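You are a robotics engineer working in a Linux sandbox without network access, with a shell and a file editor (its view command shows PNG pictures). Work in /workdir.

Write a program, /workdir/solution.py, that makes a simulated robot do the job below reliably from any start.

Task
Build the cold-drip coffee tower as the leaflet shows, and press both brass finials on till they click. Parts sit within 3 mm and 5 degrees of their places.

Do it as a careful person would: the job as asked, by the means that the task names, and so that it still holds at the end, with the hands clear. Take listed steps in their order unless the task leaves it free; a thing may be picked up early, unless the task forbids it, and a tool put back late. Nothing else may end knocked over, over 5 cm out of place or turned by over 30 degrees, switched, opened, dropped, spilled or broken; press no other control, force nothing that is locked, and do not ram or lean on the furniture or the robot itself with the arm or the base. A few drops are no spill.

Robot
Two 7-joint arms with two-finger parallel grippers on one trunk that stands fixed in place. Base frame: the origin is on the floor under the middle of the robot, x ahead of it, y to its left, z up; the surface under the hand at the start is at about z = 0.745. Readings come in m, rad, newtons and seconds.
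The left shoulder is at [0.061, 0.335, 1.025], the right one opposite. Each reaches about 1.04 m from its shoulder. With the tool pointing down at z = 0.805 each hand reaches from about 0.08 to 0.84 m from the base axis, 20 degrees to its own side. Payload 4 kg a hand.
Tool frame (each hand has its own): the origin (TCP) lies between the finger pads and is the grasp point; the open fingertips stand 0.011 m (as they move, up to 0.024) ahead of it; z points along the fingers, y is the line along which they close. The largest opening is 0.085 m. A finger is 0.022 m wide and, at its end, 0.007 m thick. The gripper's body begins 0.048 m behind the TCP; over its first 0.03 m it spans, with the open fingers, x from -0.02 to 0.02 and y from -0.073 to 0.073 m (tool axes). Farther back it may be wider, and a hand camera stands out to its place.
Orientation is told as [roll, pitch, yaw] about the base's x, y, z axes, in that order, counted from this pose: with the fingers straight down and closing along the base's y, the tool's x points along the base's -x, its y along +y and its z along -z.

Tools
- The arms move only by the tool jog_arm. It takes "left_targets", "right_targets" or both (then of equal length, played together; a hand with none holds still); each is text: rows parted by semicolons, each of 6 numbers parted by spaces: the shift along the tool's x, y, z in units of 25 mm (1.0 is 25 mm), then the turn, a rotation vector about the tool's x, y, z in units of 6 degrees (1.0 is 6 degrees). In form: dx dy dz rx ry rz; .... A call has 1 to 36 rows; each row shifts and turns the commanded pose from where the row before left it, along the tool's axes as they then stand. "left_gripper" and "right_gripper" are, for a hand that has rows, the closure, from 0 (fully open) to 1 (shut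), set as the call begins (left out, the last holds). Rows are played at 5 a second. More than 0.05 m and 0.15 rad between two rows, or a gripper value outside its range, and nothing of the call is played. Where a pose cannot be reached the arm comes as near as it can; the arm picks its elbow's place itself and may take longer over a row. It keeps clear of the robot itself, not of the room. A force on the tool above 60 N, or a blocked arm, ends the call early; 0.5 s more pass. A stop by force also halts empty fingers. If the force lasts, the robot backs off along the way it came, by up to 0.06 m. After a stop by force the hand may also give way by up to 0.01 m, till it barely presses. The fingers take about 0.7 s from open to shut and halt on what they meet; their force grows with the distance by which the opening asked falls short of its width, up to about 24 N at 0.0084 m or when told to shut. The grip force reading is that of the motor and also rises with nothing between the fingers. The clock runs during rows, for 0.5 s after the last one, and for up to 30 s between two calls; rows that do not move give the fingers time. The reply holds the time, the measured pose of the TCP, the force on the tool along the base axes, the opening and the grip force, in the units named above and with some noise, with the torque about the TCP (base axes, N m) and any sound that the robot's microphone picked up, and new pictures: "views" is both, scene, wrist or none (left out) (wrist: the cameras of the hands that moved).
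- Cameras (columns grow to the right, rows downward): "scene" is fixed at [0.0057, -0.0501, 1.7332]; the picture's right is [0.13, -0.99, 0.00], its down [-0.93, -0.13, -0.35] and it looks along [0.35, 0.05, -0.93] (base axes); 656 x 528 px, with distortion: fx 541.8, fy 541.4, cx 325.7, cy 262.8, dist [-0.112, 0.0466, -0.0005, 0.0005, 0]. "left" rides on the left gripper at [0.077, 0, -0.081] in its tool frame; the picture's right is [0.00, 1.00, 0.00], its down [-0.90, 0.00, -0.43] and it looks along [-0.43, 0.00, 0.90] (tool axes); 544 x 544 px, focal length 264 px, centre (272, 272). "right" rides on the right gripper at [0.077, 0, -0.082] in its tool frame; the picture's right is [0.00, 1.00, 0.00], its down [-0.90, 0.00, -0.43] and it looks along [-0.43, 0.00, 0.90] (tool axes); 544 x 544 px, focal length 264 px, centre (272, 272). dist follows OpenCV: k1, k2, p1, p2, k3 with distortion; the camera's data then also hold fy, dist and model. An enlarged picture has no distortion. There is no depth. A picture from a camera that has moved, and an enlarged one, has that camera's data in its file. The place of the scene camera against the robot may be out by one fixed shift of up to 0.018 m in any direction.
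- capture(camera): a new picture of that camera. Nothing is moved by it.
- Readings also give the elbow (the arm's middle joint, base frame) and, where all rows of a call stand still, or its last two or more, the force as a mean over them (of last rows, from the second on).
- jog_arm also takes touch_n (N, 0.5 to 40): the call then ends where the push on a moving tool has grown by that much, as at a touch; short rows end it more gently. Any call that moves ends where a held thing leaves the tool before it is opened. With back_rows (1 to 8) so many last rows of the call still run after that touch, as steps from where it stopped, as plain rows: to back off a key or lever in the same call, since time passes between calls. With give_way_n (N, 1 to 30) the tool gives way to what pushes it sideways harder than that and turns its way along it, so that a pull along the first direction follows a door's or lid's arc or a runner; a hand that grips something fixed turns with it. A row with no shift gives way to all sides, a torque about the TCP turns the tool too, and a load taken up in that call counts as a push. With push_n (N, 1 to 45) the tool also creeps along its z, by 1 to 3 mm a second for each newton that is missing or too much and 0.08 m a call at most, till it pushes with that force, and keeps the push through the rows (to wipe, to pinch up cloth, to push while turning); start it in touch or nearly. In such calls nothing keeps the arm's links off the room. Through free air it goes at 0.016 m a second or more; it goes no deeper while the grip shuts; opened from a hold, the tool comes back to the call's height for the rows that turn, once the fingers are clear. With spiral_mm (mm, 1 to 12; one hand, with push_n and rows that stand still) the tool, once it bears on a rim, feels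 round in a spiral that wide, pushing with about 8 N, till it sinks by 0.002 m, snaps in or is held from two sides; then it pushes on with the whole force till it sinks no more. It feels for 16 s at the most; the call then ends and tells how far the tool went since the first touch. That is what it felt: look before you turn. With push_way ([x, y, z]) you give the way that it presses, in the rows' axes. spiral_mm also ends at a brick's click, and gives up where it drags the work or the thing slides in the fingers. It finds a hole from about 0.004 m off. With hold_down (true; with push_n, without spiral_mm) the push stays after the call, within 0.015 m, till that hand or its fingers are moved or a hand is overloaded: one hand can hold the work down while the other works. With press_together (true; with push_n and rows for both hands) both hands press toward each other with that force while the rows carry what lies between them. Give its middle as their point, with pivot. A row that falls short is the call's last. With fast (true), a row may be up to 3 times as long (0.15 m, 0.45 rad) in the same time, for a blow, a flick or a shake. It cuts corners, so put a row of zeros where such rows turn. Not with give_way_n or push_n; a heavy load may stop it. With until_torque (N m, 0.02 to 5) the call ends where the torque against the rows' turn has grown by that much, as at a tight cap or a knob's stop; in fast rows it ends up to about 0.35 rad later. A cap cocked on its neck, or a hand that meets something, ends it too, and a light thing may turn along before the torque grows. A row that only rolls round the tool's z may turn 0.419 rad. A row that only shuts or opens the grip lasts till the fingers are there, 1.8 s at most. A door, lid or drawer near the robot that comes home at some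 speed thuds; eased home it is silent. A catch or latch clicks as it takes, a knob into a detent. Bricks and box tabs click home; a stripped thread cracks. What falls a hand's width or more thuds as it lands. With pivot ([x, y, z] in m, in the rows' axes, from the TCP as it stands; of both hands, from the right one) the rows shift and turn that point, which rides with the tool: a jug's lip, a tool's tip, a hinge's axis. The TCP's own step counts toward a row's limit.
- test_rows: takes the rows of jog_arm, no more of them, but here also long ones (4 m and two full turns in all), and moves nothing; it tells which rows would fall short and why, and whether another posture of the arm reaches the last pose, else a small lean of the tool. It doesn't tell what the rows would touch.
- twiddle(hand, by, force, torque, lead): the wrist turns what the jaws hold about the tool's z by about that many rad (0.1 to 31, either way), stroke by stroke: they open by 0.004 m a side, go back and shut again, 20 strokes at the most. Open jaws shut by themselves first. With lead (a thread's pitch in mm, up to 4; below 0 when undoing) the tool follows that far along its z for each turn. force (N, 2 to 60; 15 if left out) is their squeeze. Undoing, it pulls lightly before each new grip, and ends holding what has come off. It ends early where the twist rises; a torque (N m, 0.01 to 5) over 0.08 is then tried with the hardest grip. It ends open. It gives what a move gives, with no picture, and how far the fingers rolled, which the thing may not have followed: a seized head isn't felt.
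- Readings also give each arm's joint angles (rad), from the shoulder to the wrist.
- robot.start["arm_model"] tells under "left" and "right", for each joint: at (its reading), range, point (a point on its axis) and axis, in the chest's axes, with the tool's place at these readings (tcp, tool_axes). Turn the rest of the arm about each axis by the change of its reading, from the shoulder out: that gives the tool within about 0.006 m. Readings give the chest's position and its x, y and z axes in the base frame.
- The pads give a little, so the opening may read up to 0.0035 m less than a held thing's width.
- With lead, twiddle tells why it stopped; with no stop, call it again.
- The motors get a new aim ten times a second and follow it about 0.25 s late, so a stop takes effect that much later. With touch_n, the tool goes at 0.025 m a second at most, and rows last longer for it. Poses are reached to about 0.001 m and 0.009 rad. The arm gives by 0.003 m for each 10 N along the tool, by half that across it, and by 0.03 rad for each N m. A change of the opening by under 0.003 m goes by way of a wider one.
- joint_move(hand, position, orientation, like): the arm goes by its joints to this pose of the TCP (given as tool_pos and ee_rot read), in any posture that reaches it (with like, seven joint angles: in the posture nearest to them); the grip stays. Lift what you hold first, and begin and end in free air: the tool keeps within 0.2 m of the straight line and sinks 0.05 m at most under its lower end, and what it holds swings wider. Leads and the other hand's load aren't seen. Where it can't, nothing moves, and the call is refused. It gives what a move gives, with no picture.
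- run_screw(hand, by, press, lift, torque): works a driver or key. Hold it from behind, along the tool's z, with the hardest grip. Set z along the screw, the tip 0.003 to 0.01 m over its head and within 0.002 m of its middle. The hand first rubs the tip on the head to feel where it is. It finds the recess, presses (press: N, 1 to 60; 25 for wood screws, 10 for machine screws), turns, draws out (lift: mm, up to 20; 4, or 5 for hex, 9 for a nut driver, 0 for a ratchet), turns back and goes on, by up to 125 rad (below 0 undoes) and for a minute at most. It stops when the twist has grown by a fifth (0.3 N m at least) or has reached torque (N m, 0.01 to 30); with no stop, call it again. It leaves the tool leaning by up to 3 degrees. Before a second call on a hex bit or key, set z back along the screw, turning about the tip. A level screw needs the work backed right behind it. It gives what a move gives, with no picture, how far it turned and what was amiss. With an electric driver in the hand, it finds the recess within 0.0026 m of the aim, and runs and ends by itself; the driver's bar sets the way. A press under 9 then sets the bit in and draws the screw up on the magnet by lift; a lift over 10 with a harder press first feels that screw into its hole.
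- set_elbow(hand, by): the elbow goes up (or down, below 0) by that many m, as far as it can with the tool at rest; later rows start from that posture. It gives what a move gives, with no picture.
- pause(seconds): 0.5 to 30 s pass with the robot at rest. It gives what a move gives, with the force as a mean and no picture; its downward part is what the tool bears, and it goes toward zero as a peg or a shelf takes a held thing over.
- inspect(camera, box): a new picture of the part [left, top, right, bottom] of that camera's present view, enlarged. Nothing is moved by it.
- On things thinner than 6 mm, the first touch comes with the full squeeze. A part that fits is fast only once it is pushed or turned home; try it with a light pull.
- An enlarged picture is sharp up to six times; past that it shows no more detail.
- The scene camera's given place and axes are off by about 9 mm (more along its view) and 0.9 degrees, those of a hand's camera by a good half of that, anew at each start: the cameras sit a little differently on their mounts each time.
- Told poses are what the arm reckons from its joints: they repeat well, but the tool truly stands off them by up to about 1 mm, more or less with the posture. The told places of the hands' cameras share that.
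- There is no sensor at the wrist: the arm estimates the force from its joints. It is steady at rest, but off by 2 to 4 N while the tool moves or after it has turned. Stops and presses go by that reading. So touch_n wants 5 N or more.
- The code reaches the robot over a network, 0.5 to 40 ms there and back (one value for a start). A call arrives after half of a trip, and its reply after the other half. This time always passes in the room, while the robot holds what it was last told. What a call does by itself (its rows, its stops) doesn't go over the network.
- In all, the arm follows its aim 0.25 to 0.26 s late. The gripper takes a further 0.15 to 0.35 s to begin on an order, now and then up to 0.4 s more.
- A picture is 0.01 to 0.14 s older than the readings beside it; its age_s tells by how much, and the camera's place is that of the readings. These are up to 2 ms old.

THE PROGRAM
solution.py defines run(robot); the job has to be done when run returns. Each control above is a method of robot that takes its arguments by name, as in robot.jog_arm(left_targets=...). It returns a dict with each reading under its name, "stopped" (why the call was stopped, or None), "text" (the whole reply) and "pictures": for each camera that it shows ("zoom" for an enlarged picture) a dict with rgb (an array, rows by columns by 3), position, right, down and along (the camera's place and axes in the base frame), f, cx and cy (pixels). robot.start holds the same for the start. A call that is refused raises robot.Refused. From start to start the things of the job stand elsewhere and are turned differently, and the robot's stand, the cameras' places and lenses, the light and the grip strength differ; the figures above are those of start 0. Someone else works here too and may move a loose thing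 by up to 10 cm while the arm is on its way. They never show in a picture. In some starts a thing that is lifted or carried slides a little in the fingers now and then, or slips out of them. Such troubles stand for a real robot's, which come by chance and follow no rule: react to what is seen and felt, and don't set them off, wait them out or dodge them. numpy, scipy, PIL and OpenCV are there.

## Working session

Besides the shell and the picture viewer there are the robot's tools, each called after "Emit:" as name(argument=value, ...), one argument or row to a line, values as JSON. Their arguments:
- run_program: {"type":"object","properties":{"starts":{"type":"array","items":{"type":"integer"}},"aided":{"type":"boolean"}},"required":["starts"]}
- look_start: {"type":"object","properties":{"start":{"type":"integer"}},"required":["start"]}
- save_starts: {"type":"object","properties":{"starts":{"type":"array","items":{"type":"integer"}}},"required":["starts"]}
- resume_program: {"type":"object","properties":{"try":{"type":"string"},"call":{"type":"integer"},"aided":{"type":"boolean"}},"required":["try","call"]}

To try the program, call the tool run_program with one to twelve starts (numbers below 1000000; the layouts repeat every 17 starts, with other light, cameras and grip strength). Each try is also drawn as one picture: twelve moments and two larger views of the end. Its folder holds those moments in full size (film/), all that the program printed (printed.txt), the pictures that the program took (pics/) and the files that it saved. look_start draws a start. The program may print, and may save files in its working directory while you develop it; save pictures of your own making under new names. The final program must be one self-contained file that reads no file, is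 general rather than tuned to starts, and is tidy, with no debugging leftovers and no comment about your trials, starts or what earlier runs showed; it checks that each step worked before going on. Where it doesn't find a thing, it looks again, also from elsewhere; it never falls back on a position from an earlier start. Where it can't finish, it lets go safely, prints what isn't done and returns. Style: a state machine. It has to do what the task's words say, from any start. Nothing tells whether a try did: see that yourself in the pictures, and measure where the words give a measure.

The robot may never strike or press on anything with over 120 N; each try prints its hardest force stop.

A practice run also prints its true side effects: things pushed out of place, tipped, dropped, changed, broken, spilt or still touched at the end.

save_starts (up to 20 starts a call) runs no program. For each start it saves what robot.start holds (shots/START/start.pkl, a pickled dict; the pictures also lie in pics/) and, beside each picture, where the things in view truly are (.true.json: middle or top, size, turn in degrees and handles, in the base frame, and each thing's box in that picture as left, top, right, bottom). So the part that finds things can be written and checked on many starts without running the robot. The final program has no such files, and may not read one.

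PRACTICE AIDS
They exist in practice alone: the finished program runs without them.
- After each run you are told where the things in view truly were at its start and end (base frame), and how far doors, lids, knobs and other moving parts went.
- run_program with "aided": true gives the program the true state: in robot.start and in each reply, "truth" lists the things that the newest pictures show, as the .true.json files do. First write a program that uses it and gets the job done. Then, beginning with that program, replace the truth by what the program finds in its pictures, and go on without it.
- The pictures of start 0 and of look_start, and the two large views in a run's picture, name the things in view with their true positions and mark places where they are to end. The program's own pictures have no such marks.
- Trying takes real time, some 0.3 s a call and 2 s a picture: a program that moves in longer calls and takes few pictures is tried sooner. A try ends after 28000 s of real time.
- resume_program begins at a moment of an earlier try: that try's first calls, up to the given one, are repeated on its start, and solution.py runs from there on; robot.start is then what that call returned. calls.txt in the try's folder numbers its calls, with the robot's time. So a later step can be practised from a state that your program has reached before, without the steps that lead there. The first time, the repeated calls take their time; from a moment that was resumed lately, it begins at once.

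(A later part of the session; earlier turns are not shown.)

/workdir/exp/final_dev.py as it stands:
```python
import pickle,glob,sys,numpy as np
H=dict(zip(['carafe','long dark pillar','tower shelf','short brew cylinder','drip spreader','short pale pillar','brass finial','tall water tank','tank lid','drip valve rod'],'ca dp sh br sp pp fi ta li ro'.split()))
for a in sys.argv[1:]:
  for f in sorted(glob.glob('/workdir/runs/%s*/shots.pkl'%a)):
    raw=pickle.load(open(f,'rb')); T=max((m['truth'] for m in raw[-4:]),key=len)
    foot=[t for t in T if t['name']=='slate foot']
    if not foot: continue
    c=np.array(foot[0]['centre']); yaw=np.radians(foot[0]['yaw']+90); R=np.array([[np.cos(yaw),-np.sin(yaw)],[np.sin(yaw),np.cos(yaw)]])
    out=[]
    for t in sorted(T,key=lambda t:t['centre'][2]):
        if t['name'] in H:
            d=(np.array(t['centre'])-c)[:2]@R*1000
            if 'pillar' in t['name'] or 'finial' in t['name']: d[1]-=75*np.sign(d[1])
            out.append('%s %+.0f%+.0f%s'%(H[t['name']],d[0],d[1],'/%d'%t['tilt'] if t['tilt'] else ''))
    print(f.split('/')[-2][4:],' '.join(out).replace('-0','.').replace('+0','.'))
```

```bash
cd /workdir; cat src/a_geometry.py src/b_parts.py src/c_arm.py
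```

```text
"""Builds the cold-drip coffee tower of the leaflet with two arms and their hand cameras.

Poses are 4 x 4 matrices in the base frame; lengths are metres, angles radians.
"""
import copy
import functools
import itertools
from dataclasses import dataclass

import cv2
import numpy as np
from scipy.spatial.transform import Rotation


# ---------------------------------------------------------------- geometry

UP = np.array([0.0, 0.0, 1.0])
TOOL_DOWN = np.diag([-1.0, 1.0, -1.0])
DEG = np.pi / 180


class Setback(Exception):
    """A step did not work out; the state machine decides what comes next."""


def unit(v):
    v = np.asarray(v, float)
    return v / np.maximum(np.linalg.norm(v, axis=-1, keepdims=True), 1e-12)


def turn(vector):
    return cv2.Rodrigues(np.asarray(vector, float))[0]


def turn_of(axes):
    return Rotation.from_matrix(axes).as_rotvec()


def frame(origin=(0, 0, 0), axes=None):
    pose = np.eye(4)
    pose[:3, 3] = origin
    if axes is not None:
        pose[:3, :3] = axes
    return pose


def inverse(pose):
    return frame(-pose[:3, :3].T @ pose[:3, 3], pose[:3, :3].T)


def place(pose, points):
    return np.asarray(points, float) @ pose[:3, :3].T + pose[:3, 3]


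def shifted(pose, by):
    return frame(pose[:3, 3] + by, pose[:3, :3])


def axes_along(axis):
    """Axes whose z is the given direction and whose y is level."""
    z = unit(axis)
    y = np.cross(UP, z)
    y = unit(y) if np.linalg.norm(y) > 1e-6 else np.array([0.0, 1.0, 0.0])
    return np.column_stack([np.cross(y, z), y, z])


def tool_axes(heading, lean, camera_above=True):
    """Tool axes with a level closing line; the fingers lean from the vertical toward the heading."""
    z = np.array([np.sin(lean) * np.cos(heading), np.sin(lean) * np.sin(heading), -np.cos(lean)])
    y = np.array([-np.sin(heading), np.cos(heading), 0.0]) * (-1 if camera_above else 1)
    return np.column_stack([np.cross(y, z), y, z])


def angle_between(a, b):
    return float(np.arccos(np.clip(unit(a) @ unit(b), -1, 1)))


def swung(axes, axis):
    """The axes, turned by the least that lays their z along the given direction."""
    about = np.cross(axes[:, 2], axis)
    about = unit(about) if np.linalg.norm(about) > 1e-9 else axes[:, 1]
    return turn(about * angle_between(axes[:, 2], axis)) @ axes


def gap(a, b):
    """Distance and angle between two poses."""
    return (float(np.linalg.norm(a[:3, 3] - b[:3, 3])),
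            float(np.linalg.norm(turn_of(a[:3, :3].T @ b[:3, :3]))))


def between(a, b, shares):
    """Poses at these shares of the straight way from a to b."""
    shares = np.asarray(shares, float)[:, None]
    poses = np.tile(np.eye(4), (len(shares), 1, 1))
    poses[:, :3, :3] = a[:3, :3] @ Rotation.from_rotvec(shares * turn_of(a[:3, :3].T @ b[:3, :3])).as_matrix()
    poses[:, :3, 3] = a[:3, 3] + shares * (b[:3, 3] - a[:3, 3])
    return poses


def subdivide(start, waypoints, step, swing):
    """The way through the waypoints in pieces no longer than step and swing."""
    pieces = []
    for goal in waypoints:
        distance, angle = gap(start, goal)
        count = max(1, int(np.ceil(max(distance / step, angle / swing))))
        pieces.append(between(start, goal, np.arange(1, count + 1) / count))
        start = goal
    return np.concatenate(pieces)


@dataclass
class Solid:
    """A box (three half sizes) or a cylinder along z (radius, half length) about its pose."""
    pose: np.ndarray
    half: tuple

    def moved(self, pose):
        return Solid(pose @ self.pose, self.half)

    def distance(self, points):
        local = np.abs((points - self.pose[:3, 3]) @ self.pose[:3, :3])
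        if len(self.half) == 2:
            local = np.stack([np.hypot(local[..., 0], local[..., 1]), local[..., 2]], -1)
        local -= self.half
        return np.linalg.norm(np.maximum(local, 0), axis=-1) + np.minimum(local.max(-1), 0)


def box(x, y, z):
    """The box that spans these three ranges."""
    spans = np.array([x, y, z], float)
    return Solid(frame(spans.mean(1)), tuple(np.abs(np.diff(spans)[:, 0]) / 2))


def drum(radius, low, high, x=0.0, y=0.0):
    return Solid(frame((x, y, (low + high) / 2)), (radius, (high - low) / 2))


def rod_between(a, b, radius):
    return Solid(frame((a + b) / 2, axes_along(b - a)), (radius, np.linalg.norm(b - a) / 2 + radius))


def cube(centre, half):
    return centre + half * np.array(list(itertools.product((-1, 1), repeat=3)))


def clearance(solids, centres, radii, enough=0.05):
    """The least gap, up to enough, between the solids and each row of spheres in centres (rows, spheres, 3)."""
    middle = centres.mean(1)
    extent = (np.linalg.norm(centres - middle[:, None], axis=-1) + radii).max(1)
    least = np.full(len(centres), float(enough))
    for solid in solids:
        near = np.flatnonzero(solid.distance(middle) - extent < least)
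        if len(near):
            least[near] = np.minimum(least[near], (solid.distance(centres[near]) - radii).min(1))
    return least


def carried(poses, spheres):
    """Centres of the spheres (rows of x, y, z, radius) as they ride on each of the poses."""
    return np.einsum('nij,pj->npi', poses[:, :3, :3], spheres[:, :3]) + poses[:, None, :3, 3]


# ---------------------------------------------------------------- parts

@dataclass
class Lathe:
    """A turned body; its profile runs as (radius, height) in mm from the underside round to the top."""
    profile: list
    colour: str
    at: tuple = (0.0, 0.0)

    def __post_init__(self):
        self.profile = np.array(self.profile, float) / 1000

    def drums(self, pick):
        """Stacked cylinders round (pick = max) or within (pick = min) the body."""
        return [drum(pick(r0, r1), z0, z1, *self.at)
                for (r0, z0), (r1, z1) in zip(self.profile, self.profile[1:]) if z1 > z0]


@dataclass
class Slab:
    """A box, by its three ranges in mm."""
    spans: list
    colour: str

    def __post_init__(self):
        self.spans = np.array(self.spans, float) / 1000


class Kind:
    """The shape of a part: its origin lies in the middle of its underside, z points up."""

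    def __init__(self, name, bodies, holes=()):
        self.name, self.holes = name, holes
        self.lathes = [b for b in bodies if isinstance(b, Lathe)]
        self.slabs = [b for b in bodies if isinstance(b, Slab)]
        boxes = [box(*slab.spans) for slab in self.slabs]
        self.solids = boxes + [d for lathe in self.lathes for d in lathe.drums(max)]
        self.opaque = boxes + [d for lathe in self.lathes if lathe.colour != 'glass' and lathe.profile[0, 0] == 0
                               for d in lathe.drums(min)]
        self.round = not self.slabs
        self.skin = self.surface_points()
        self.height = self.skin[:, 2].max()
        self.radius = np.hypot(*self.skin[:, :2].T).max()
        self.middle = UP * self.height / 2
        self.extent = np.linalg.norm(self.skin - self.middle, axis=1).max()

    def surface_points(self):
        points = []
        for slab in self.slabs:
            points += itertools.product(*[np.linspace(a, b, 2 + int((b - a) / 0.016)) for a, b in slab.spans])
        for lathe in self.lathes:
            for (r0, z0), (r1, z1) in zip(lathe.profile, lathe.profile[1:]):
                for share in np.linspace(0, 1, 2 + int((z1 - z0) / 0.02)) if z1 > z0 else ():
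                    r, z = r0 + share * (r1 - r0), z0 + share * (z1 - z0)
                    points += [(lathe.at[0] + r * np.cos(a), lathe.at[1] + r * np.sin(a), z)
                               for a in np.linspace(0, 2 * np.pi, 16 if r > 0.015 else 8, endpoint=False)]
        return np.unique(np.round(points, 5), axis=0)


def pin(low, high, at=(0.0, 0.0)):
    return Lathe([(0, low), (4.8, low), (4.8, high - 1.3), (3.5, high), (0, high)], 'brass', at)


def pillar(name, length, colour):
    return Kind(name, [Lathe([(0, 0), (11.9, 0), (11.9, length), (0, length)], colour), pin(length, length + 26)])


def tube(inner, outer, low, high, colour, at=(0.0, 0.0)):
    return Lathe([(inner, low), (outer, low), (outer, high), (inner, high), (inner, low)], colour, at)


PIN_SPAN = 0.075
FOOT = Kind('slate foot', [Slab([(-60, 60), (-105, 105), (0, 20)], 'black'), tube(31.2, 35.3, 20, 25, 'brass'),
                           pin(20, 36, (0, PIN_SPAN)), pin(20, 36, (0, -PIN_SPAN))])
BOARD = Kind('parts board', [
    Slab([(-150, 150), (-350, 350), (0, 12)], 'beige'),
    Slab([(-112, -88), (-315, -265), (105, 110)], 'beige'),
    Slab([(-112, -88), (-315, -309), (12, 105)], 'beige'), Slab([(-112, -88), (-271, -265), (12, 105)], 'beige'),
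    tube(15.4, 21, 12, 39, 'beige', (0.0, 0.29)), tube(15.4, 21, 12, 39, 'beige', (0.10, -0.30)),
    *[Slab([(-118, -82), (y - 4, y + 4), (12, 24)], 'beige') for y in (-170, -80, 80, 170)],
    *[Lathe([(0, 12), (4, 12), (4, 25), (0, 25)], 'beige', at)
      for at in [(0.02, -0.16), (0.02, -0.22), (0.105, -0.16), (0.105, -0.22), (0.105, 0.16), (0.105, 0.22)]]])
LEAFLET = Kind('leaflet', [Slab([(-148.5, 160), (-210, 210), (0, 2)], 'grey'), Slab([(-133, -66), (-196, -85), (0, 3)], 'black'),
                           Lathe([(0, 2), (15, 2), (15, 4), (0, 4)], 'teal', (-0.099, -0.14))])
LEAFLET_SLOPE = 63 * DEG
CARAFE = Kind('carafe', [
    Lathe([(0, 0), (28.8, 0), (30.3, 2), (30.3, 68.8), (28.1, 76), (20.7, 86.1), (24.55, 101)], 'glass'),
    tube(30.6, 30.7, 39.5, 59.2, 'teal')])
DARK_PILLAR = pillar('long dark pillar', 125, 'walnut')
PALE_PILLAR = pillar('short pale pillar', 100, 'maple')
SHELF = Kind('tower shelf', [Slab([(-28, 28), (-97, 97), (0, 10)], 'walnut')],
             holes=[(0, y, z, r) for z in (0, 0.010) for y, r in ((0, 0.0154), (PIN_SPAN, 0.0057), (-PIN_SPAN, 0.0057))])
BREWER = Kind('short brew cylinder', [
    Lathe([(0, 0), (2.5, 0), (3.8, 1.5), (3.8, 12)], 'glass'),
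    Lathe([(0, 12), (13, 12), (14.5, 13.5), (14.5, 24), (26, 24), (26, 32), (0, 32)], 'black'),
    tube(23, 26.1, 32, 74, 'glass')])
SPREADER = Kind('drip spreader', [
    Lathe([(0, 0), (22, 0), (22, 6), (26, 6), (26, 9), (7, 9), (7, 22), (4.2, 26), (0, 26)], 'grey')])
FINIAL = Kind('brass finial', [Lathe([(0, 0), (11, 0), (11, 20), (6, 25), (0, 25)], 'brass')],
              holes=[(0, 0, 0, 0.0067), (0, 0, 0, 0.0052)])
TANK = Kind('tall water tank', [
    Lathe([(0, 0), (2.5, 0), (3.8, 1.5), (3.8, 12)], 'brass'),
    Lathe([(0, 12), (13, 12), (14.5, 13.5), (14.5, 24), (30, 24), (30, 32), (0, 32)], 'black'),
    tube(27.1, 30.1, 32, 119, 'glass')])
LID = Kind('tank lid', [Lathe([(0, 0), (26, 0), (26, 7), (30, 7), (30, 19), (0, 19)], 'teal')],
           holes=[(0, 0, 0, 0.004), (0, 0, 0.019, 0.0055)])
VALVE = Kind('drip valve rod', [
    Lathe([(0, 0), (1, 0), (2.7, 2), (2.7, 97)], 'brass'),
    Lathe([(0, 97), (8.8, 97), (8.8, 111.8), (7, 114), (0, 114)], 'black')])

# The tilts, in degrees, at which each part can rest on a level surface.
RESTS = {CARAFE: (0, 90, 180), DARK_PILLAR: (0, 90), PALE_PILLAR: (0, 90), SHELF: (0,), BREWER: (0, 47, 90, 180),
         SPREADER: (0, 141, 180), FINIAL: (0, 90, 180), TANK: (0, 90, 180), LID: (0, 90, 180), VALVE: (86.5,)}
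STEADY_RESTS = {CARAFE: (0, 90), DARK_PILLAR: (0, 90), PALE_PILLAR: (0, 90), SHELF: (0,), BREWER: (90, 180),
                SPREADER: (0,), FINIAL: (0, 90), TANK: (90, 180), LID: (0, 90), VALVE: (86.5,)}
# Where the board's pegs, supports and stand hold parts, in the board's frame.
STOCK = ([(DARK_PILLAR, (0.105, y, 0.012)) for y in (0.16, 0.22)] + [(PALE_PILLAR, (0.105, y, 0.012)) for y in (-0.16, -0.22)] +
         [(SHELF, (-0.1, y, 0.024)) for y in (0.125, -0.125)] + [(VALVE, (-0.1, -0.29, 0.014))])


@dataclass(eq=False)
class Step:
    """A step of the leaflet: the part, its place across and over the foot, and how deep it goes in there (mm)."""
    kind: Kind
    across: float
    height: float
    depth: float


STEPS = [Step(CARAFE, 0, 20, 5), Step(DARK_PILLAR, 75, 20, 16), Step(DARK_PILLAR, -75, 20, 16), Step(SHELF, 0, 145, 26),
         Step(BREWER, 0, 131, 24), Step(SPREADER, 0, 198, 6), Step(PALE_PILLAR, 75, 155, 16), Step(PALE_PILLAR, -75, 155, 16),
         Step(SHELF, 0, 255, 26), Step(FINIAL, 75, 265, 16), Step(FINIAL, -75, 265, 16), Step(TANK, 0, 241, 24),
         Step(LID, 0, 353, 7), Step(VALVE, 0, 276, 96)]


@dataclass(eq=False)
class Thing:
    """A part and where it is believed to be."""
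    kind: Kind
    pose: np.ndarray
    built: bool = False

    def solids(self):
        return [solid.moved(self.pose) for solid in self.kind.solids]

    def opaque(self):
        return [solid.moved(self.pose) for solid in self.kind.opaque]

    def middle(self):
        return place(self.pose, self.kind.middle)


# ---------------------------------------------------------------- arms

WIDEST = 0.085
HOME_JOINTS = np.array([0.0, -0.15, 0.0, 1.75, 0.0, 1.10, 0.0])
ROW_SHIFT, ROW_TURN, MOST_ROWS = 0.025, 6 * DEG, 36


def fingertip(opening):
    """How far the fingertips stand ahead of the TCP; the fingers swing on a parallelogram."""
    return np.sqrt(0.057 ** 2 - (opening / 2 - 0.005) ** 2) - 0.0325


def hand_spheres(opening, margin=0.0):
    """The hand's outline in the tool frame; all but the fingers' ends are grown by the margin."""
    half, tip = opening / 2, fingertip(opening)
    ends, body = [], []
    for side in (-1, 1):
        for x, y, back in itertools.product((-0.011, 0, 0.011), (0, 0.012), np.linspace(0, 0.036, 6)):
            ends.append((x, side * (half + y), tip - back, 0.0))
        knuckle = np.array([side * (half + 0.018), tip - 0.05])
        crank = np.array([side * (0.055 + 0.11 * opening), -0.075 - 0.24 * opening])
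        for share in np.linspace(0, 1, 4):
            body.append((0, *(knuckle + share * (crank - knuckle)), 0.014))
            y, z = (1 - share) * np.array([side * (half + 0.009), tip - 0.046]) + share * np.array([side * 0.013, -0.088])
            body += [(x, y, z, 0.008) for x in (-0.012, 0.012)]
        body += [(0, side * 0.022, z, 0.023) for z in (-0.072, -0.094)]
        body.append((0.06, side * 0.028, -0.165, 0.025))
    body += [(0, 0, -0.07, 0.022), (0.082, 0, -0.107, 0.025), (0.055, 0, -0.125, 0.013), (0.06, 0, -0.165, 0.025),
             (-0.044, 0, -0.098, 0.022), (-0.044, 0, -0.118, 0.022)]
    body += [(0.028 * np.cos(a), 0.028 * np.sin(a), -0.117, 0.013) for a in np.arange(8) * np.pi / 4]
    body += [(0, 0, z, 0.043) for z in np.linspace(-0.14, -0.27, 6)]
    return np.vstack([ends, np.array(body) + [0, 0, 0, margin]])


def hand_boxes(opening):
    """Boxes in the tool frame that cover what the hand's own camera sees of the hand."""
    half, tip = opening / 2, fingertip(opening)
    boxes = [box((-0.02, 0.02), (-0.044, 0.044), (-0.085, -0.048))]
    for side in (-1, 1):
        boxes += [box((-0.011, 0.011), (side * half, side * (half + 0.014)), (tip - 0.04, tip)),
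                  box((-0.02, 0.02), (side * min(half, 0.013), side * (half + 0.035)), (-0.085, tip - 0.05)),
                  box((-0.02, 0.02), (side * half, side * (half + 0.028)), (tip - 0.06, tip - 0.037))]
    return boxes


def finger_pads(opening):
    """What the hand's camera sees clearly of each pad: its pale flank and the far edge of its inner face."""
    half, tip = 500 * opening, 1000 * fingertip(opening)
    faces = [((11.69, 11.7), (1.6, 6.75), (-38.6, -4.5)), ((-10.3, -10.29), (0.14, 0.15), (-38.6, -6.6))]
    return Kind('finger pads', [Slab([x, np.sort(side * (half + np.array(y))), tip + np.array(z)], 'grey')
                                for x, y, z in faces for side in (-1, 1)])


class Chain:
    """The kinematics of one arm, for many postures at once."""
    LINK_RADII = np.array([0.06, 0.06, 0.06, 0.078, 0.055, 0.052, 0.052, 0.068])
    END_MARGINS = np.array([0.3, 0.15, 0.3, 0.05, 0.3, 0.05, 0.15])

    def __init__(self, model, chest):
        self.rest = np.array(model['at'])
        self.low, self.high = np.array(model['range']).T
        self.points = place(chest, model['point'])
        self.axes = unit(model['axis']) @ chest[:3, :3].T
        self.tool = chest @ frame(model['tcp'], turn(turn_of(np.array(model['tool_axes']).T)))
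        self.cross = np.array([np.cross(np.eye(3), axis) for axis in self.axes])

    def forward(self, joints):
        """Tool poses, and a point on and the direction of each joint's axis."""
        count = len(joints)
        moved = np.tile(np.eye(4), (count, 1, 1))
        points, axes = np.empty((count, 7, 3)), np.empty((count, 7, 3))
        for i, angle in enumerate((joints - self.rest).T[:, :, None, None]):
            points[:, i] = moved[:, :3, :3] @ self.points[i] + moved[:, :3, 3]
            axes[:, i] = moved[:, :3, :3] @ self.axes[i]
            spin = np.eye(3) + np.sin(angle) * self.cross[i] + (1 - np.cos(angle)) * (self.cross[i] @ self.cross[i])
            moved[:, :3, :3] = moved[:, :3, :3] @ spin
            moved[:, :3, 3] = points[:, i] - moved[:, :3, :3] @ self.points[i]
        return moved @ self.tool, points, axes

    def follow(self, joints, ways):
        """Postures along the ways (steps, rows, 4, 4) with the least joint motion, as the arm picks them.

        Also gives each posture's reserve: how far it stays from the joints' ends, from singular postures
        and from full stretch.
        """
        postures, reserves = [], []
        for goal in ways:
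            for _ in range(3):
                tool, points, axes = self.forward(joints)
                error = np.hstack([goal[:, :3, 3] - tool[:, :3, 3],
                                   np.cross(tool[:, :3, :3], goal[:, :3, :3], axis=1).sum(2) / 2])
                rates = np.concatenate([np.cross(axes, tool[:, None, :3, 3] - points), axes], 2)
                step = rates @ np.linalg.solve(rates.transpose(0, 2, 1) @ rates + 1e-5 * np.eye(6), error[..., None])
                joints = joints + np.clip(step[..., 0], -0.3, 0.3)
            to_ends = np.minimum(joints - self.low, self.high - joints) - self.END_MARGINS
            sines, cosines = np.sin(joints.T), np.cos(joints.T)
            to_locks = np.hypot([sines[5], sines[1], sines[1]], [cosines[4], cosines[2], sines[5]]) - 0.2
            reserve = np.min([to_ends.min(1), to_locks.min(0), joints[:, 3] - 0.3], 0)
            postures.append(joints)
            reserves.append(np.where(np.linalg.norm(error, axis=1) < 0.004, reserve, -1.0))
        return np.array(postures), np.array(reserves)

    def links(self, joints):
        """Centres of the spheres that cover upper arm, elbow, forearm and wrist."""
        points = self.forward(joints)[1]
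        shoulder, elbow, wrist = points[:, 1], points[:, 3], points[:, 5]
        return np.stack([shoulder + s * (elbow - shoulder) for s in (0.4, 0.6, 0.8, 1)] +
                        [elbow + s * (wrist - elbow) for s in (0.25, 0.5, 0.75, 1)], 1)


class Arm:
    """One arm with its gripper: keeps the commanded pose and turns ways into rows."""

    def __init__(self, robot, name):
        self.robot, self.name = robot, name
        start = robot.start
        self.chain = Chain(start['arm_model'][name], frame(start['chest position'], np.array(start['chest axes']).T))
        self.home = self.chain.forward(HOME_JOINTS[None])[0][0]
        self.shoulder = self.chain.points[1]
        self.side, self.clicks = np.sign(self.shoulder[1]), 0
        self.read(start)
        self.aim = self.pose

    def read(self, reply):
        def reading(key):
            return np.array(reply[f'{self.name}_{key}'], float)
        self.pose = frame(reading('tool_pos'), Rotation.from_euler('xyz', reading('ee_rot')).as_matrix() @ TOOL_DOWN)
        self.joints, self.force, self.opening = reading('joint angles'), reading('ft_force'), float(reading('opening'))
        self.stopped, self.text = reply['stopped'], reply['text']
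        self.clicks += any('heard' in line and ('snap' in line or 'click' in line) for line in self.text.split('\n'))

    def rows(self, poses):
        rows, last = [], self.aim
        for pose in poses:
            step = inverse(last) @ pose
            rows.append(' '.join(f'{v:.5f}' for v in (*step[:3, 3] / ROW_SHIFT, *turn_of(step[:3, :3]) / ROW_TURN)))
            last = pose
        return {f'{self.name}_targets': '; '.join(rows)}

    def play(self, poses, **options):
        """Plays the poses as rows; False if the robot ended a call early."""
        for first in range(0, len(poses), MOST_ROWS):
            part = poses[first:first + MOST_ROWS]
            self.read(self.robot.jog_arm(**self.rows(part), **options))
            distance, angle = gap(part[-1], self.pose)
            self.aim = self.pose if self.stopped or distance > 0.0015 or angle > 0.012 else part[-1]
            if self.stopped:
                return False
        return True

    def move(self, waypoints, step=0.035, swing=0.12, rest=2, **options):
        poses = list(subdivide(self.aim, waypoints, step, swing))
        return self.play(poses + poses[-1:] * rest, **options)

    def grip(self, opening, rest=4):
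        closure = float(np.clip(1 - opening / WIDEST, 0, 1))
        return self.play([self.aim] * rest, **{f'{self.name}_gripper': closure})

    def reaches(self, waypoints):
        """Whether the robot itself finds the way playable."""
        try:
            reply = self.robot.test_rows(**self.rows(subdivide(self.aim, waypoints, 1.0, 1.0)))
        except self.robot.Refused:
            return False
        return 'fall short' not in reply['text']

    def swing(self, joints):
        """Goes by the joints to this posture."""
        pose = self.chain.forward(joints[None])[0][0]
        orientation = Rotation.from_matrix(pose[:3, :3] @ TOOL_DOWN).as_euler('xyz')
        self.read(self.robot.joint_move(hand=self.name, position=pose[:3, 3].tolist(),
                                        orientation=orientation.tolist(), like=joints.tolist()))
        self.aim = pose if gap(pose, self.pose)[0] < 0.0015 else self.pose

    def solids(self, joints=None):
        """This arm as an obstacle for the other one, as it stands or in the given posture."""
        (tool,), (points,), _ = self.chain.forward((self.joints if joints is None else joints)[None])
        camera, tip = place(tool, [(0.05, 0, -0.13), (0, 0, -0.05)])
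        return [rod_between(points[1], points[3], 0.045), rod_between(points[3], points[5], 0.07),
                rod_between(points[5], tip, 0.075), rod_between(camera, tip, 0.06)]
```

```bash
cd /workdir; cat src/h_grasps.py src/i_hand.py
```

```text
# ---------------------------------------------------------------- grasps

@dataclass
class Waist:
    """Where a kind is gripped (mm): its width there, the stretch that is so wide, and the best height and lean."""
    width: float
    low: float
    high: float
    best: float
    lean: float


WAISTS = {CARAFE: Waist(60, 20, 66, 48, 55), DARK_PILLAR: Waist(24, 30, 125, 85, 55), PALE_PILLAR: Waist(24, 25, 100, 65, 55),
          SHELF: Waist(56, 0, 10, 5, 15), BREWER: Waist(52, 34, 74, 52, 45), SPREADER: Waist(14, 9, 22, 16, 30),
          FINIAL: Waist(22, 0, 20, 11, 30), TANK: Waist(60, 36, 119, 70, 60), LID: Waist(60, 7, 19, 13, 30),
          VALVE: Waist(18, 96, 112, 104, 45)}
GAPE, STANDOFF, HOVER, FINGER_MARGIN = 0.012, 0.06, 0.025, 0.0012


@dataclass(eq=False)
class Grasp:
    """The tool's pose in the part's frame; grasps of one attitude (lean, camera above) differ by a shift alone."""
    tool: np.ndarray
    attitude: tuple = ()
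    cost: float = 0.0


@functools.cache
def grasps_of(kind):
    """Lists of the kind's grasps, one for each attitude; lists and grasps run from the best on."""
    waist = WAISTS[kind]
    width, span = waist.width / 1000, waist.high - waist.low
    tip, body = fingertip(width), hand_spheres(width, 0.003)
    body = body[body[:, 3] > 0]
    line = np.arange(waist.low + 0.25, waist.high, 0.5)
    heights = np.arange(waist.low - 4, waist.high + 5, 2) if span < 25 else np.linspace(waist.low + 12, waist.high - 12, 5)
    families = []
    for lean, above in itertools.product(np.arange(0, 181, 7.5).tolist(), (True, False)):
        axes, family = tool_axes(np.pi / 2, lean * DEG, above), []
        for depth, height in itertools.product((0.002, 0.006, 0.011, 0.017), heights):
            tool = frame(UP * height / 1000 + (depth - tip) * axes[:, 2], axes)
            across, _, ahead = place(inverse(tool), np.outer(line / 1000, UP)).T
            touched = line[(np.abs(across) < 0.0095) & (ahead < tip - 0.0015) & (ahead > tip - 0.035)]
            if len(touched) >= 10 and clearance(kind.solids, carried(tool[None], body), body[:, 3])[0] > 0:
                cost = (abs(lean - waist.lean) / 30 + (0 if above else 1.5) + abs(touched.mean() - waist.best) / 25 +
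                        4 * max(0, 1 - len(touched) / 2 / min(span, 22)) + (0.017 - depth) * (120 if span >= 25 else 40))
                family.append(Grasp(tool, (lean, above), cost))
        families.append(sorted(family, key=lambda grasp: grasp.cost))
    return sorted(filter(None, families), key=lambda family: family[0].cost)


def gape(kind):
    return WAISTS[kind].width / 1000 + GAPE


def standoff(tool):
    return shifted(tool, -STANDOFF * tool[:3, 2])


@dataclass(eq=False)
class Berth:
    """A pose of a part, and how far it has to rise from there to come free."""
    pose: np.ndarray
    depth: float


class Site:
    """A berth at which one hand takes or leaves a part: finds how the hand can stand there for a grasp."""

    def __init__(self, pilot, thing, berth):
        self.pilot, self.thing, self.berth = pilot, thing, berth
        pose, self.lift = berth.pose, berth.depth + HOVER
        turns = np.arange(0, 360, 15 if thing.kind.round else 180) * DEG
        if abs(pose[2, 2]) < 0.8 and thing.kind.round:
            turns = np.arctan2(pose[2, 1], pose[2, 0]) + np.array([-100, -90, -80, 80, 90, 100]) * DEG
        self.turned = np.array([pose @ frame(axes=turn(UP * angle)) for angle in turns])
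        middle = place(pose, UP * thing.kind.height / 2)
        self.all = pilot.world.solids([thing]) + TRUNK + pilot.other.solids(HOME_JOINTS)
        self.solids = [solid for solid in self.all if solid.distance(middle) < 0.4]
        self.own = [solid.moved(pose) for solid in thing.kind.solids]
        self.opened = hand_spheres(gape(thing.kind), BODY_MARGIN)
        self.shut = hand_spheres(gape(thing.kind) - GAPE, BODY_MARGIN)
        self.eases, self.stands = {}, {}

    def ease(self, grasp):
        """The turns of the part about its axis at which the arm has slack with this attitude, and their costs."""
        if grasp.attitude not in self.eases:
            tools = self.turned @ grasp.tool
            sound = (np.abs(tools[:, 2, 1]) < 0.4) & (tools[:, 2, 2] < 0.3)
            stations = [[shifted(tool, UP * self.lift), tool, standoff(tool)] for tool in tools[sound]]
            slack = self.pilot.slack_from_home(stations, self.all)
            across = -self.pilot.arm.side * (tools[sound, 1, 3] - 0.12 * tools[sound, 1, 2])
            costs = 3 * (1 - slack) ** 2 + 3 * np.abs(tools[sound, 2, 1]) + 15 * np.maximum(across - 0.08, 0)
            self.eases[grasp.attitude] = self.turned[sound][slack > 0.03], costs[slack > 0.03]
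        return self.eases[grasp.attitude]

    def finger_room(self, family):
        """For each grasp of a family: the most room that the fingertips have at any turn."""
        tools = (self.ease(family[0])[0] @ np.array([grasp.tool for grasp in family])[:, None]).reshape(-1, 4, 4)
        tips = self.shut[self.shut[:, 2] == self.shut[:, 2].max()]
        return clearance(self.solids, carried(tools, tips), tips[:, 3], 0.015).reshape(len(family), -1).max(1)

    def options(self, grasp):
        """Costs and tool poses of the clear ways to stand with this grasp, the best first."""
        if grasp not in self.stands:
            self.stands[grasp] = self.find_options(grasp)
        return self.stands[grasp]

    def find_options(self, grasp):
        turned, costs = self.ease(grasp)
        tools, room = turned @ grasp.tool, np.full(len(costs), 0.015)
        checks = [(self.shut, self.solids, 0, 0)]
        checks += [(self.opened, self.solids + self.own, back, 0) for back in (0, 0.015, 0.035, STANDOFF)]
        checks += [(self.shut, self.solids, 0, up) for up in np.arange(0.02, self.lift + 0.01, 0.02)]
        for spheres, solids, back, up in checks:
            poses = tools.copy()
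            poses[:, :3, 3] += UP * up - back * poses[:, :3, 2]
            room = np.minimum(room, clearance(solids, carried(poses, spheres), spheres[:, 3], 0.015))
            clear = room > FINGER_MARGIN
            tools, room, costs = tools[clear], room[clear], costs[clear]
            if not clear.any():
                return []
        body = self.opened[self.opened[:, 3] > 0]
        costs = costs + 0.003 / room + 0.02 / np.maximum(clearance(self.solids, carried(tools, body), body[:, 3], 0.04), 0.004)
        return [(costs[i], tools[i]) for i in np.argsort(costs)]


@dataclass
class Transfer:
    """How one hand takes a part and where it leaves it, with the tool's poses at both berths."""
    cost: float
    hand: Pilot
    thing: Thing
    grasp: Grasp
    source: Berth
    goal: Berth
    take: np.ndarray
    leave: np.ndarray


def best_transfer(source, goal, limit=np.inf, barred=()):
    """The cheapest grasp that suits both sites and costs less than the limit, or None."""
    best = None
    for family in grasps_of(source.thing.kind):
        least = family[0].cost + 1.4
        for site in (source, goal):
            least += site.ease(family[0])[1].min(initial=np.inf) if least < limit else 0
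        if least >= limit or (source.pilot, source.thing, family[0].attitude) in barred:
            continue
        rooms = np.array([source.finger_room(family), goal.finger_room(family)])
        merit = np.array([grasp.cost for grasp in family]) + (0.003 / np.maximum(rooms, 1e-6)).sum(0)
        hopeful = (family[i] for i in np.argsort(merit)
                   if rooms[:, i].min() > FINGER_MARGIN and least - family[0].cost + family[i].cost < limit)
        for grasp in itertools.islice((grasp for grasp in hopeful if goal.options(grasp) and source.options(grasp)), 4):
            (taking, take), (leaving, leave) = source.options(grasp)[0], goal.options(grasp)[0]
            if grasp.cost + taking + leaving < limit:
                limit = grasp.cost + taking + leaving
                best = Transfer(limit, source.pilot, source.thing, grasp, source.berth, goal.berth, take, leave)
    return best


def cheapest_transfer(pairs, limit=np.inf, barred=()):
    best = None
    for source, goal in pairs:
        best = best_transfer(source, goal, best.cost if best else limit, barred) or best
    return best


def free_spots(world, thing, side, count):
    """Level places on one side of the table with much room round them, where the thing can be put down."""
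    points = place(world.board.pose, grid((-0.1, 0.22), sorted((side * 0.2, side * 0.54)), 0.02))
    points[:, 2] = ground(world, points + UP * 0.04)
    rim = ring((0, 0), thing.kind.extent + 0.015, 0, 0.02)[0]
    points = points[np.all([ground(world, points + offset + UP * 0.04) == points[:, 2] for offset in rim], 0)]
    others = [solid for solid in world.solids([thing]) if solid.distance(world.board.pose[:3, 3]) > 0.001]
    room = clearance(others, points[:, None] + UP * np.array([[0.03], [0.1]]), np.zeros(2), 0.2)
    worth, spots = room - 0.2 * np.linalg.norm(points[:, :2] - (0.45, side * 0.42), axis=1), []
    for index in np.argsort(-worth):
        if len(spots) < count and room[index] > thing.kind.extent + 0.015 and all(np.linalg.norm(points[index] - spot) > 0.1 for spot in spots):
            spots.append(points[index])
    return spots


def detour(hands, thing, source, goal, barred):
    """A transfer that puts the thing down in such a way that it can be taken to its goal from there, or None."""
    world, kind = hands[0].world, thing.kind
    sources = [Site(hand, thing, source) for hand in hands]
    for hand in sorted(hands, key=lambda hand: np.linalg.norm(hand.arm.home[:3, 3] - thing.middle())):
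        final, best, limit = Site(hand, thing, goal), None, np.inf
        for spot, tilt in itertools.product(free_spots(world, thing, hand.arm.side, 2), STEADY_RESTS[kind]):
            turns, height = rest_turns(kind, tilt)
            for axes in turns[::max(1, len(turns) // 8)]:
                berth = Berth(posed(kind, spot + UP * height, axes), 0.005)
                site = Site(hand, thing, berth)
                onward = best_transfer(site, final, limit - 2)
                first = onward and cheapest_transfer([(start, site if start.pilot is hand else Site(start.pilot, thing, berth))
                                                      for start in sources], limit - onward.cost, barred)
                if first:
                    best, limit = first, first.cost + onward.cost
        if best:
            return best
    return None


# ---------------------------------------------------------------- a hand and its camera

SIGHT = unit([-0.17, 0, 0.985])


class Hand(Pilot):
    """An arm that also looks: at the table, at the tower and at the part that it holds."""

    def __init__(self, arm, other):
        super().__init__(arm, other)
        self.lens = Lens()
        self.whole = View(arm.robot.start['pictures'][arm.name], self.lens, arm.pose, arm.opening)
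        self.mount = inverse(arm.pose) @ self.whole.told

    def shoot(self, points=None):
        """A view of the part of the picture that holds the points, or of all of it."""
        size = min(self.whole.free.shape)
        corners = np.array([[0, 0], [size, size]])
        if points is not None:
            corners = self.whole.pixels(place(inverse(self.arm.pose @ self.mount @ self.lens.seat), points)).clip(0, size)
        half = int(np.clip(np.ptp(corners, axis=0).max() / 2, size / 12, size / 2))
        column, row = ((corners.min(0) + corners.max(0)) / 2).clip(half, size - half).astype(int).tolist()
        reply = self.arm.robot.inspect(camera=self.arm.name, box=[column - half, row - half, column + half, row + half])
        return View(reply['pictures']['zoom'], self.lens, self.arm.pose, self.arm.opening)

    def study_fingers(self):
        """Finds from the finger pads where the camera really sits on its mount."""
        self.arm.grip(0.05)
        self.lens.seat = np.eye(4)
        view = self.shoot(place(self.arm.pose, cube(0, np.array([0.02, 0.05, 0.035])))).unmasked()
        pads, shifts = finger_pads(self.arm.opening), np.arange(-0.014, 0.015, 0.004)

        def best_of(starts, reaches):
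            return max((fit(pads, [view], lambda values, _: inverse(view.told @ nudge(values)) @ view.tool,
                            [0.007, 0.007, 0.01] + [0.004] * 3, reaches, (), start) for start in starts),
                       key=lambda result: result[1])
        values, _ = best_of(itertools.product(shifts, shifts, (-0.008, 0.008), *[(0,)] * 3), (0.002, 0.001, 0.0005))
        along_fingers = np.r_[self.mount[2, :3], 0, 0, 0]
        values, _ = best_of(values + np.arange(-0.02, 0.021, 0.002)[:, None] * along_fingers, (0.001, 0.0005, 0.0003))
        values, support = best_of([values], (0.0005, 0.0003, 0.0002))
        self.lens.seat = nudge(values)
        self.arm.grip(WIDEST)
        if support < 0.6:
            raise Setback(f'the {self.arm.name} camera does not show the fingers clearly')

    def viewpoint(self, target, heading, lean, distance):
        axes = tool_axes(heading * DEG, lean * DEG)
        return frame(target - axes @ (self.mount[:3, 3] + distance * SIGHT), axes)

    def face(self, target, heading, lean, distance, subject=None):
        """Goes to where the camera sees the target from about this side (degrees); False if there is no such place.

        The hand stays over all loose parts, and prefers places from which nothing hides the subject.
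        """
        wishes = sorted((abs(aside) / 60 + abs(slant - lean) / 15 + farther / 0.06, heading + aside, slant, distance + farther)
                        for aside, slant, farther in itertools.product(range(-165, 181, 15), range(0, 81, 10), (0, 0.04, 0.09, 0.15)))
        costs = np.array([wish[0] for wish in wishes[:250]])
        poses = np.array([self.viewpoint(target, *wish[1:]) for wish in wishes[:250]])
        spheres, solids = self.spheres(), self.obstacles()
        centres = carried(poses, spheres)
        clear = ((centres[..., 2] - spheres[:, 3]).min(1) > self.world.ceiling() + 0.01) & (clearance(solids, centres, spheres[:, 3]) > 0.02)
        slack = self.slack_from_home(poses[clear][:, None], solids)
        order = np.argsort(costs[clear] + 2 * (1 - slack) + 99 * (slack < 0.1))[:min(30, (slack >= 0.1).sum())]
        poses, costs = poses[clear][order], (costs[clear] + 2 * (1 - slack))[order]
        if subject is not None:
            blockers, skin = self.world.opaque([subject]), place(subject.pose, subject.kind.skin[::3]) + UP * 0.001
            costs += [5 * blocked(blockers, skin, place(pose, self.mount[:3, 3])).mean() for pose in poses]
        return any(self.travel(pose) for pose in poses[np.argsort(costs)[:4]])

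    def holds(self, kind):
        return -0.005 < self.arm.opening - WAISTS[kind].width / 1000 < 0.003

    def expect_load(self):
        if not self.holds(self.load.kind):
            raise Setback(f'the {self.load.kind.name} slipped out of the fingers')

    def fits(self, pose):
        """Whether the hand has room to stand at the pose and to let go there."""
        spheres = hand_spheres(gape(self.load.kind), 0.002)
        return clearance(self.obstacles(), carried(pose[None], spheres), spheres[:, 3])[0] > 0

    def find_load(self, view, leeway):
        """The pose of the load in the view; it may have slid down in the fingers, and by about the leeway aside.

        Where that does not bear it out, it is sought wherever it may have slid or swung between the pads.
        """
        kind, tool, view = self.load.kind, view.tool, view.unmasked()
        closing = unit(tool[:3, 1] * (1, 1, 0))
        level = frame(tool[:3, 3], np.column_stack([np.cross(closing, UP), closing, UP]))
        blockers = self.world.opaque([self.load]) + [solid.moved(tool) for solid in hand_boxes(self.arm.opening)]

        def slid(ahead, drop, swing):
            return level @ nudge((ahead, 0, -drop, 0, swing, 0)) @ inverse(level) @ tool @ self.hold

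        def worth(pose, tolerance=0.0006):
            verdict = judge(Thing(kind, pose), [view], blockers, tolerance)
            return verdict.edges - 0.6 * max(0.0, 0.45 - verdict.colours)

        def attempt(start, leeway, rise):
            def pose(values):
                return level @ nudge(values) @ inverse(level) @ start
            spread = np.minimum(leeway * np.array([1, 1, 5, 5, 10, 5]), (1, 0.0005, rise, 0.005, 0.05, 0.005))
            values, _ = fit(kind, [view], lambda values, _: inverse(view.pose) @ pose(values),
                            spread, (0.6 * leeway + 0.001, 0.0015, 0.001, 0.0005, 0.0003), blockers)
            return worth(pose(values)), pose(values), values[2]
        tries = [attempt(slid(0, 0, 0), leeway, 0.0005)]
        for drop in (0.004, 0.009, 0.015):
            score, pose, rise = attempt(slid(0, drop, 0), leeway, 0.003)
            tries += [(score - 2 * drop - 0.02, pose)] * bool(rise < drop - 0.0015)
        if max(entry[0] for entry in tries) < 0.55:
            drops = np.arange(-0.005, min(0.6 * kind.height, 0.06), 0.005)
            starts = [slid(*way) for way in itertools.product((-0.007, 0, 0.007), drops, np.arange(-24, 25, 8) * DEG)]
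            starts.sort(key=lambda start: -worth(start, 0.0015))
            tries += [(score - 0.18, pose) for score, pose, _ in (attempt(start, 0.004, 0.003) for start in starts[:16])]
        return max(tries, key=lambda entry: entry[0])[1]

    def gauge(self, berth, bearers, leeway):
        """Measures in one picture how the load stands to the bearers of its berth.

        Gives the tool's pose at which the load would lie in the berth.
        """
        self.expect_load()
        load, world, tool = self.load, self.world, self.arm.pose
        skin = np.vstack([place(pose, load.kind.skin) for pose in (tool @ self.hold, berth.pose)])
        view = self.shoot(np.vstack([cube(point, 0.012) for point in skin[::5]] + [cube(berth.pose[:3, 3], 0.05)]))
        load.pose = self.find_load(view, leeway)
        self.hold = inverse(tool) @ load.pose
        anchor(view, [world.foot, world.board] + world.parts(built=True), load.opaque())
        if bearers:
            anchor(view, bearers, world.opaque(bearers), (0.0012, 0.0008, 0.0005, 0.0003), (0.0006, 0.0006, 0.0004, 1e-4, 1e-4, 1e-4))
        seated = inverse(view.drift) @ aligned(load.kind, berth.pose, view.drift @ load.pose)
        return seated @ inverse(load.pose) @ tool
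```

```bash
cd /workdir; exp/brief.sh 023 | cut -c1-200 | awk '!($2=="PLAN" && seen[run $3]++==0 && $0 !~ /bearers 0/) {print} $1=="==" {run=$2}'; python3 exp/final_dev.py 023
```

```text
== 023_start29
 96 SURVEY call 75
 96 search cpu 55 10 ['carafe', 'short brew cylinder', 'drip spreader', 'brass finial', 'brass finial', 'tall water tank', 'tank lid'] [('drip spreader', [0.561, 0.357, 0.771], 2), ('drip spreader', [
 96 found [('carafe', [0.423, 0.461, 0.797], 0), ('short brew cylinder', [0.337, 0.392, 0.794], 1), ('drip spreader', [0.561, 0.357, 0.771], 2), ('brass finial', [0.588, -0.302, 0.757], 6), ('tall wat
 96 weak brass finial [12, 13, 14, 3] 0.40 0.75 0.89
 271 down [ 0.2 -0.6 15.6] F [0. 0.6 0.7] open 24.0
 280 down [ 0. -0.6 14.7] F [-0.1 -0.3 -2.8] open 24.0
 288 down [-0.4 1.3 14.8] F [ 1.1 -2.9 -0.4] open 24.0
 296 down [ 0.4 -0.9 14.9] F [ 0. -1.4 0.9] open 24.0
 305 down [-1. -0.5 10.9] F [ 3.6 4.2 -1.5] open 24.0
 313 down [ 2. 0.4 15.2] F [-1.4 2.2 -2.9] open 24.0
 321 down [-0.5 3.6 18.3] F [-1.8 0.4 2.2] open 24.0
 329 down [ 0.7 -2.2 14.7] F [ 0.9 1.2 -1.4] open 24.0
 331 PUT_BACK call 196
 352 down [ 0. -0.7 2.8] F [ 0.6 -2.6 -1.3] open 24.0
 356 RECOVER call 208
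 362 REVIEW call 212
 413 SURVEY call 265
 413 weak brass finial [56, 57, 58] 0.41 0.79 0.93
 413 weak brass finial [57, 56, 58] 0.39 0.72 1.00
 413 PLAN 1 dark pillar [0.539,0.237,0.832] left (37.5,T) c3.6 60/37 -89/37 #265
 588 identify #80 0.04 tilt 0
 588 >>> Setback: the short brew cylinder is no longer where it was
 588 RECOVER call 354
 603 REVIEW call 359
 637 misfit short brew cylinder [81, 82, 83, 84] inf [-1.5 0.2 2.7] 1.8 err [ 153.2 -259.1 141.9] tilt 0/90
 654 escape right
 682 SURVEY call 422
 682 weak brass finial [89, 90, 91] 0.41 0.79 0.93
 682 weak brass finial [90, 89, 91] 0.38 0.72 1.00
 682 search cpu 18 12 ['short brew cylinder'] [('short brew cylinder', [0.341, 0.336, 0.784], 89), ('short brew cylinder', [0.252, -0.184, 0.783], 97), ('short brew cylinder', [0.244, 0.204, 0.773], 9
 682 found [('short brew cylinder', [0.341, 0.336, 0.784], 89)]
 682 PLAN 4 brew cylinder [0.341,0.336,0.783] left (45.0,T) c3.1 -85/44 -89/44 #422
 866 weak brass finial [105] 0.38 0.71 1.00
 866 weak tall water tank [105] 0.34 0.98 1.00
 866 weak brass finial [105] 0.42 0.76 1.00
 915 weak brass finial [111] 0.43 0.78 1.00
 915 weak tall water tank [111] 0.40 0.98 1.00
 947 misfit short pale pillar [116] 0.96 [ 0.4 -1.7 2.9] 0.3 err [ 0.3 0.9 -0.1] tilt 0/0
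 986 gauge #120 slid [-0.4 -0.3 -4.2] 0.4 deg drift [-0.1 0.2 0.6] to go [ -0.4 1. -87.2] err [-0.2 -1.2 1.4] tilt 0/1
 999 down [-0.7 -1. 2.5] F [-0.7 0. 2.4] open 56.1
 1252 gauge #144 slid [-0.1 -0.4 -3.1] 1.4 deg drift [-1.2 -0.5 1.2] to go [ 1.6 0.3 -69.1] err [ 0.5 -0.3 1.3] tilt 1/5
 1320 gauge #150 slid [ 0.9 3.1 -0. ] 1.7 deg drift [-1. -1.9 -0. ] to go [ 0.4 0.3 -121.5] err [0.8 2.5 0.8] tilt 2/2
 1341 misfit drip valve rod [152] inf [-0.6 1.5 -1.1] 1.2 err [ 1.2 0.9 -0.1] tilt 0/0
 1341 REVIEW call 725
 1382 >>> The tower is built and both finials clicked.
 1382 END calls 753 shots 157 cpu 461
== 023_start32
 127 SURVEY call 91
 127 search cpu 55 10 ['carafe', 'short brew cylinder', 'drip spreader', 'brass finial', 'brass finial', 'tall water tank', 'tank lid'] [('drip spreader', [0.471, 0.121, 0.772], 0), ('brass finial', [
 127 found [('carafe', [0.376, 0.22, 0.809], 0), ('short brew cylinder', [0.608, 0.231, 0.794], 1), ('drip spreader', [0.471, 0.121, 0.772], 0), ('brass finial', [0.394, -0.404, 0.77], 4), ('brass fin
 1126 REVIEW call 548
 1166 >>> The tower is built and both finials clicked.
 1166 END calls 574 shots 108 cpu 416
== 023_start34
 108 SURVEY call 81
 108 search cpu 55 10 ['carafe', 'short brew cylinder', 'drip spreader', 'brass finial', 'brass finial', 'tall water tank', 'tank lid'] [('tank lid', [0.437, -0.345, 0.766], 3), ('drip spreader', [0.3
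 108 found [('carafe', [0.508, 0.274, 0.81], 0), ('short brew cylinder', [0.365, 0.334, 0.783], 0), ('drip spreader', [0.372, 0.22, 0.774], 2), ('brass finial', [0.552, -0.258, 0.758], 3), ('brass fin
 192 escape left
 293 escape right
 587 down [ 0.1 -0.3 2.7] F [2. 0.2 1.6] open 23.7
 677 gauge #71 slid [ 0.7 -0.2 -3.1] 0.3 deg drift [-0.8 0.6 0.1] to go [ -1. -0.9 -87.5] err [ 1.4 -1. 1.9] tilt 0/0
 757 STOP jog_arm stopped in row 6 (right hand): the held thing left the tool; the commanded pose is now the measured one
 757 move stopped stopped in row 6 (right hand): the held thing left the tool; the commanded pose is now the measured [ 0.4 1.2 -1.7]
 757 >>> Setback: the brass finial slipped out of the fingers
 757 RECOVER call 374
 769 REVIEW call 381
 788 misfit brass finial [77, 78, 79, 80] inf [-1.3 -2.3 2.1] 1.0 err [-105.3 306.5 278. ] tilt 0/0
 836 SURVEY call 438
 836 search cpu 14 12 ['brass finial'] [('brass finial', [0.566, -0.297, 0.759], 1), ('brass finial', [0.566, -0.297, 0.758], 177), ('brass finial', [0.567, -0.301, 0.758], 89), ('brass finial', [0.56
 836 found [('brass finial', [0.566, -0.297, 0.759], 1)]
 836 PLAN 9 finial [0.566,-0.297,0.758] right (30.0,T) c4.9 135/29 104/29 #438
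 1084 gauge #110 slid [ 0.3 -0.1 -2.7] 0.4 deg drift [-1. -1.5 0.1] to go [ -0.5 2.5 -69.7] err [ 0.1 -1.4 2.6] tilt 0/2
 1164 misfit drip valve rod [118] inf [0.8 0.6 0.3] 0.4 err [-1.3 -3.5 0.5] tilt 0/0
 1164 REVIEW call 584
 1200 >>> The tower is built and both finials clicked.
 1200 END calls 610 shots 123 cpu 470
== 023_start36
 105 SURVEY call 80
 105 search cpu 52 10 ['carafe', 'short brew cylinder', 'drip spreader', 'brass finial', 'brass finial', 'tall water tank', 'tank lid'] [('tank lid', [0.589, -0.31, 0.754], 2), ('brass finial', [0.211
 105 found [('carafe', [0.441, 0.279, 0.809], 1), ('short brew cylinder', [0.317, 0.274, 0.795], 0), ('drip spreader', [0.41, 0.169, 0.771], 1), ('brass finial', [0.211, -0.142, 0.754], 87), ('brass f
 354 down [ 0.2 -0.7 27. ] F [-0.2 0.6 1.9] open 56.0
 435 down [ 0.4 -0.5 13.7] F [-1.3 0.2 2.8] open 51.4
 447 down [ 0.5 -0.2 12.9] F [-1.2 -0.3 -0.7] open 51.4
 459 down [ 0.6 -1.9 12.5] F [0.9 0.8 1. ] open 51.4
 725 down [0.1 0.8 2.3] F [-0.3 1. 1.8] open 56.0
 901 misfit brass finial [93] inf [0. 0. 0.] 0.0 err [-0.1 -0.2 -0.7] tilt 0/0
 901 REVIEW call 467
 1115 REVIEW call 577
 1152 >>> The tower is built and both finials clicked.
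 1152 END calls 604 shots 120 cpu 390
== 023_start37
 111 SURVEY call 83
 111 search cpu 52 10 ['carafe', 'short brew cylinder', 'drip spreader', 'brass finial', 'brass finial', 'tall water tank', 'tank lid'] [('tank lid', [0.282, -0.416, 0.752], 1), ('drip spreader', [0.4
 111 found [('carafe', [0.467, 0.408, 0.776], 91), ('short brew cylinder', [0.287, 0.244, 0.795], 1), ('drip spreader', [0.417, 0.198, 0.773], 2), ('brass finial', [0.344, -0.235, 0.77], 4), ('brass f
 111 weak carafe [5, 4, 6, 2] 0.41 0.93 0.93
 111 weak brass finial [15, 12, 13, 3, 14] 0.43 0.80 0.87
 154 confirm False [ 0.2 1.8 -0.3] err [1.1 1.9 0.4] tilt 90/90
 154 PLAN 0 carafe [0.467,0.41,0.775] left (52.5,T) c3.4 -83/37 30/52 #94
 288 escape right
 680 down [-0.3 1.3 2.3] F [ 0.1 -0.9 0.7] open 55.9
 1048 misfit drip valve rod [105] inf [-0.2 1.7 -0.7] 0.6 err [-0.1 -1.6 0.2] tilt 0/0
 1048 REVIEW call 504
 1085 >>> The tower is built and both finials clicked.
 1085 END calls 530 shots 110 cpu 383
== 023_start38
 96 SURVEY call 73
 96 search cpu 53 10 ['carafe', 'short brew cylinder', 'drip spreader', 'brass finial', 'brass finial', 'tall water tank', 'tank lid'] [('carafe', [0.716, 0.336, 0.809], 0), ('tank lid', [0.601, -0.27
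 96 found [('carafe', [0.716, 0.336, 0.809], 0), ('short brew cylinder', [0.623, 0.264, 0.794], 1), ('drip spreader', [0.623, 0.264, 0.779], 177), ('brass finial', [0.715, -0.238, 0.772], 5), ('brass 
 96 weak brass finial [13, 12, 3, 14] 0.46 0.72 0.94
 308 down [ 0. -0.1 2.4] F [-0.6 -2.2 -1.5] open 56.1
 363 >>> Setback: no grasp reaches the drip spreader
 363 RECOVER call 201
 392 REVIEW call 206
 445 SURVEY call 257
 445 weak drip spreader [57, 55, 54, 56] 0.08 0.01 0.98
 445 search cpu 14 12 ['drip spreader'] [('drip spreader', [0.691, 0.422, 0.76], 3), ('drip spreader', [0.685, 0.416, 0.758], 138), ('drip spreader', [0.434, -0.103, 0.763], 145), ('drip spreader', [0
 445 found [('drip spreader', [0.691, 0.422, 0.76], 3)]
 521 misfit drip spreader [67] 0.74 [ 1.4 -0.6 2.2] 0.5 err [-0.6 1.1 0.3] tilt 0/0
 619 weak brass finial [74] 0.39 0.87 0.77
 650 misfit short pale pillar [79] 0.81 [-0.1 -2.2 2.4] 0.2 err [0.4 0.1 0.3] tilt 0/0
 963 escape right
 997 escape right
 1078 REVIEW call 513
 1121 >>> The tower is built and both finials clicked.
 1121 END calls 540 shots 120 cpu 435
start32 ca .+1 dp .. dp .. sh .. br .. sp .-1 pp .. pp .. sh .. fi .. fi .. ta .+1 ro -1+1 li -1+1
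start37 ca .+1 dp .. dp .+1 sh .. br .+1 sp .. pp +1. pp .. sh +1+1 fi .. fi +1. ta +1+2 ro +1+2 li +1+2
start38 ca .. dp .. dp .. sh .. br +1. sp +2-1 pp .. pp .. sh +1. fi .. fi .. ta +1-1 ro .. li +1-1
```

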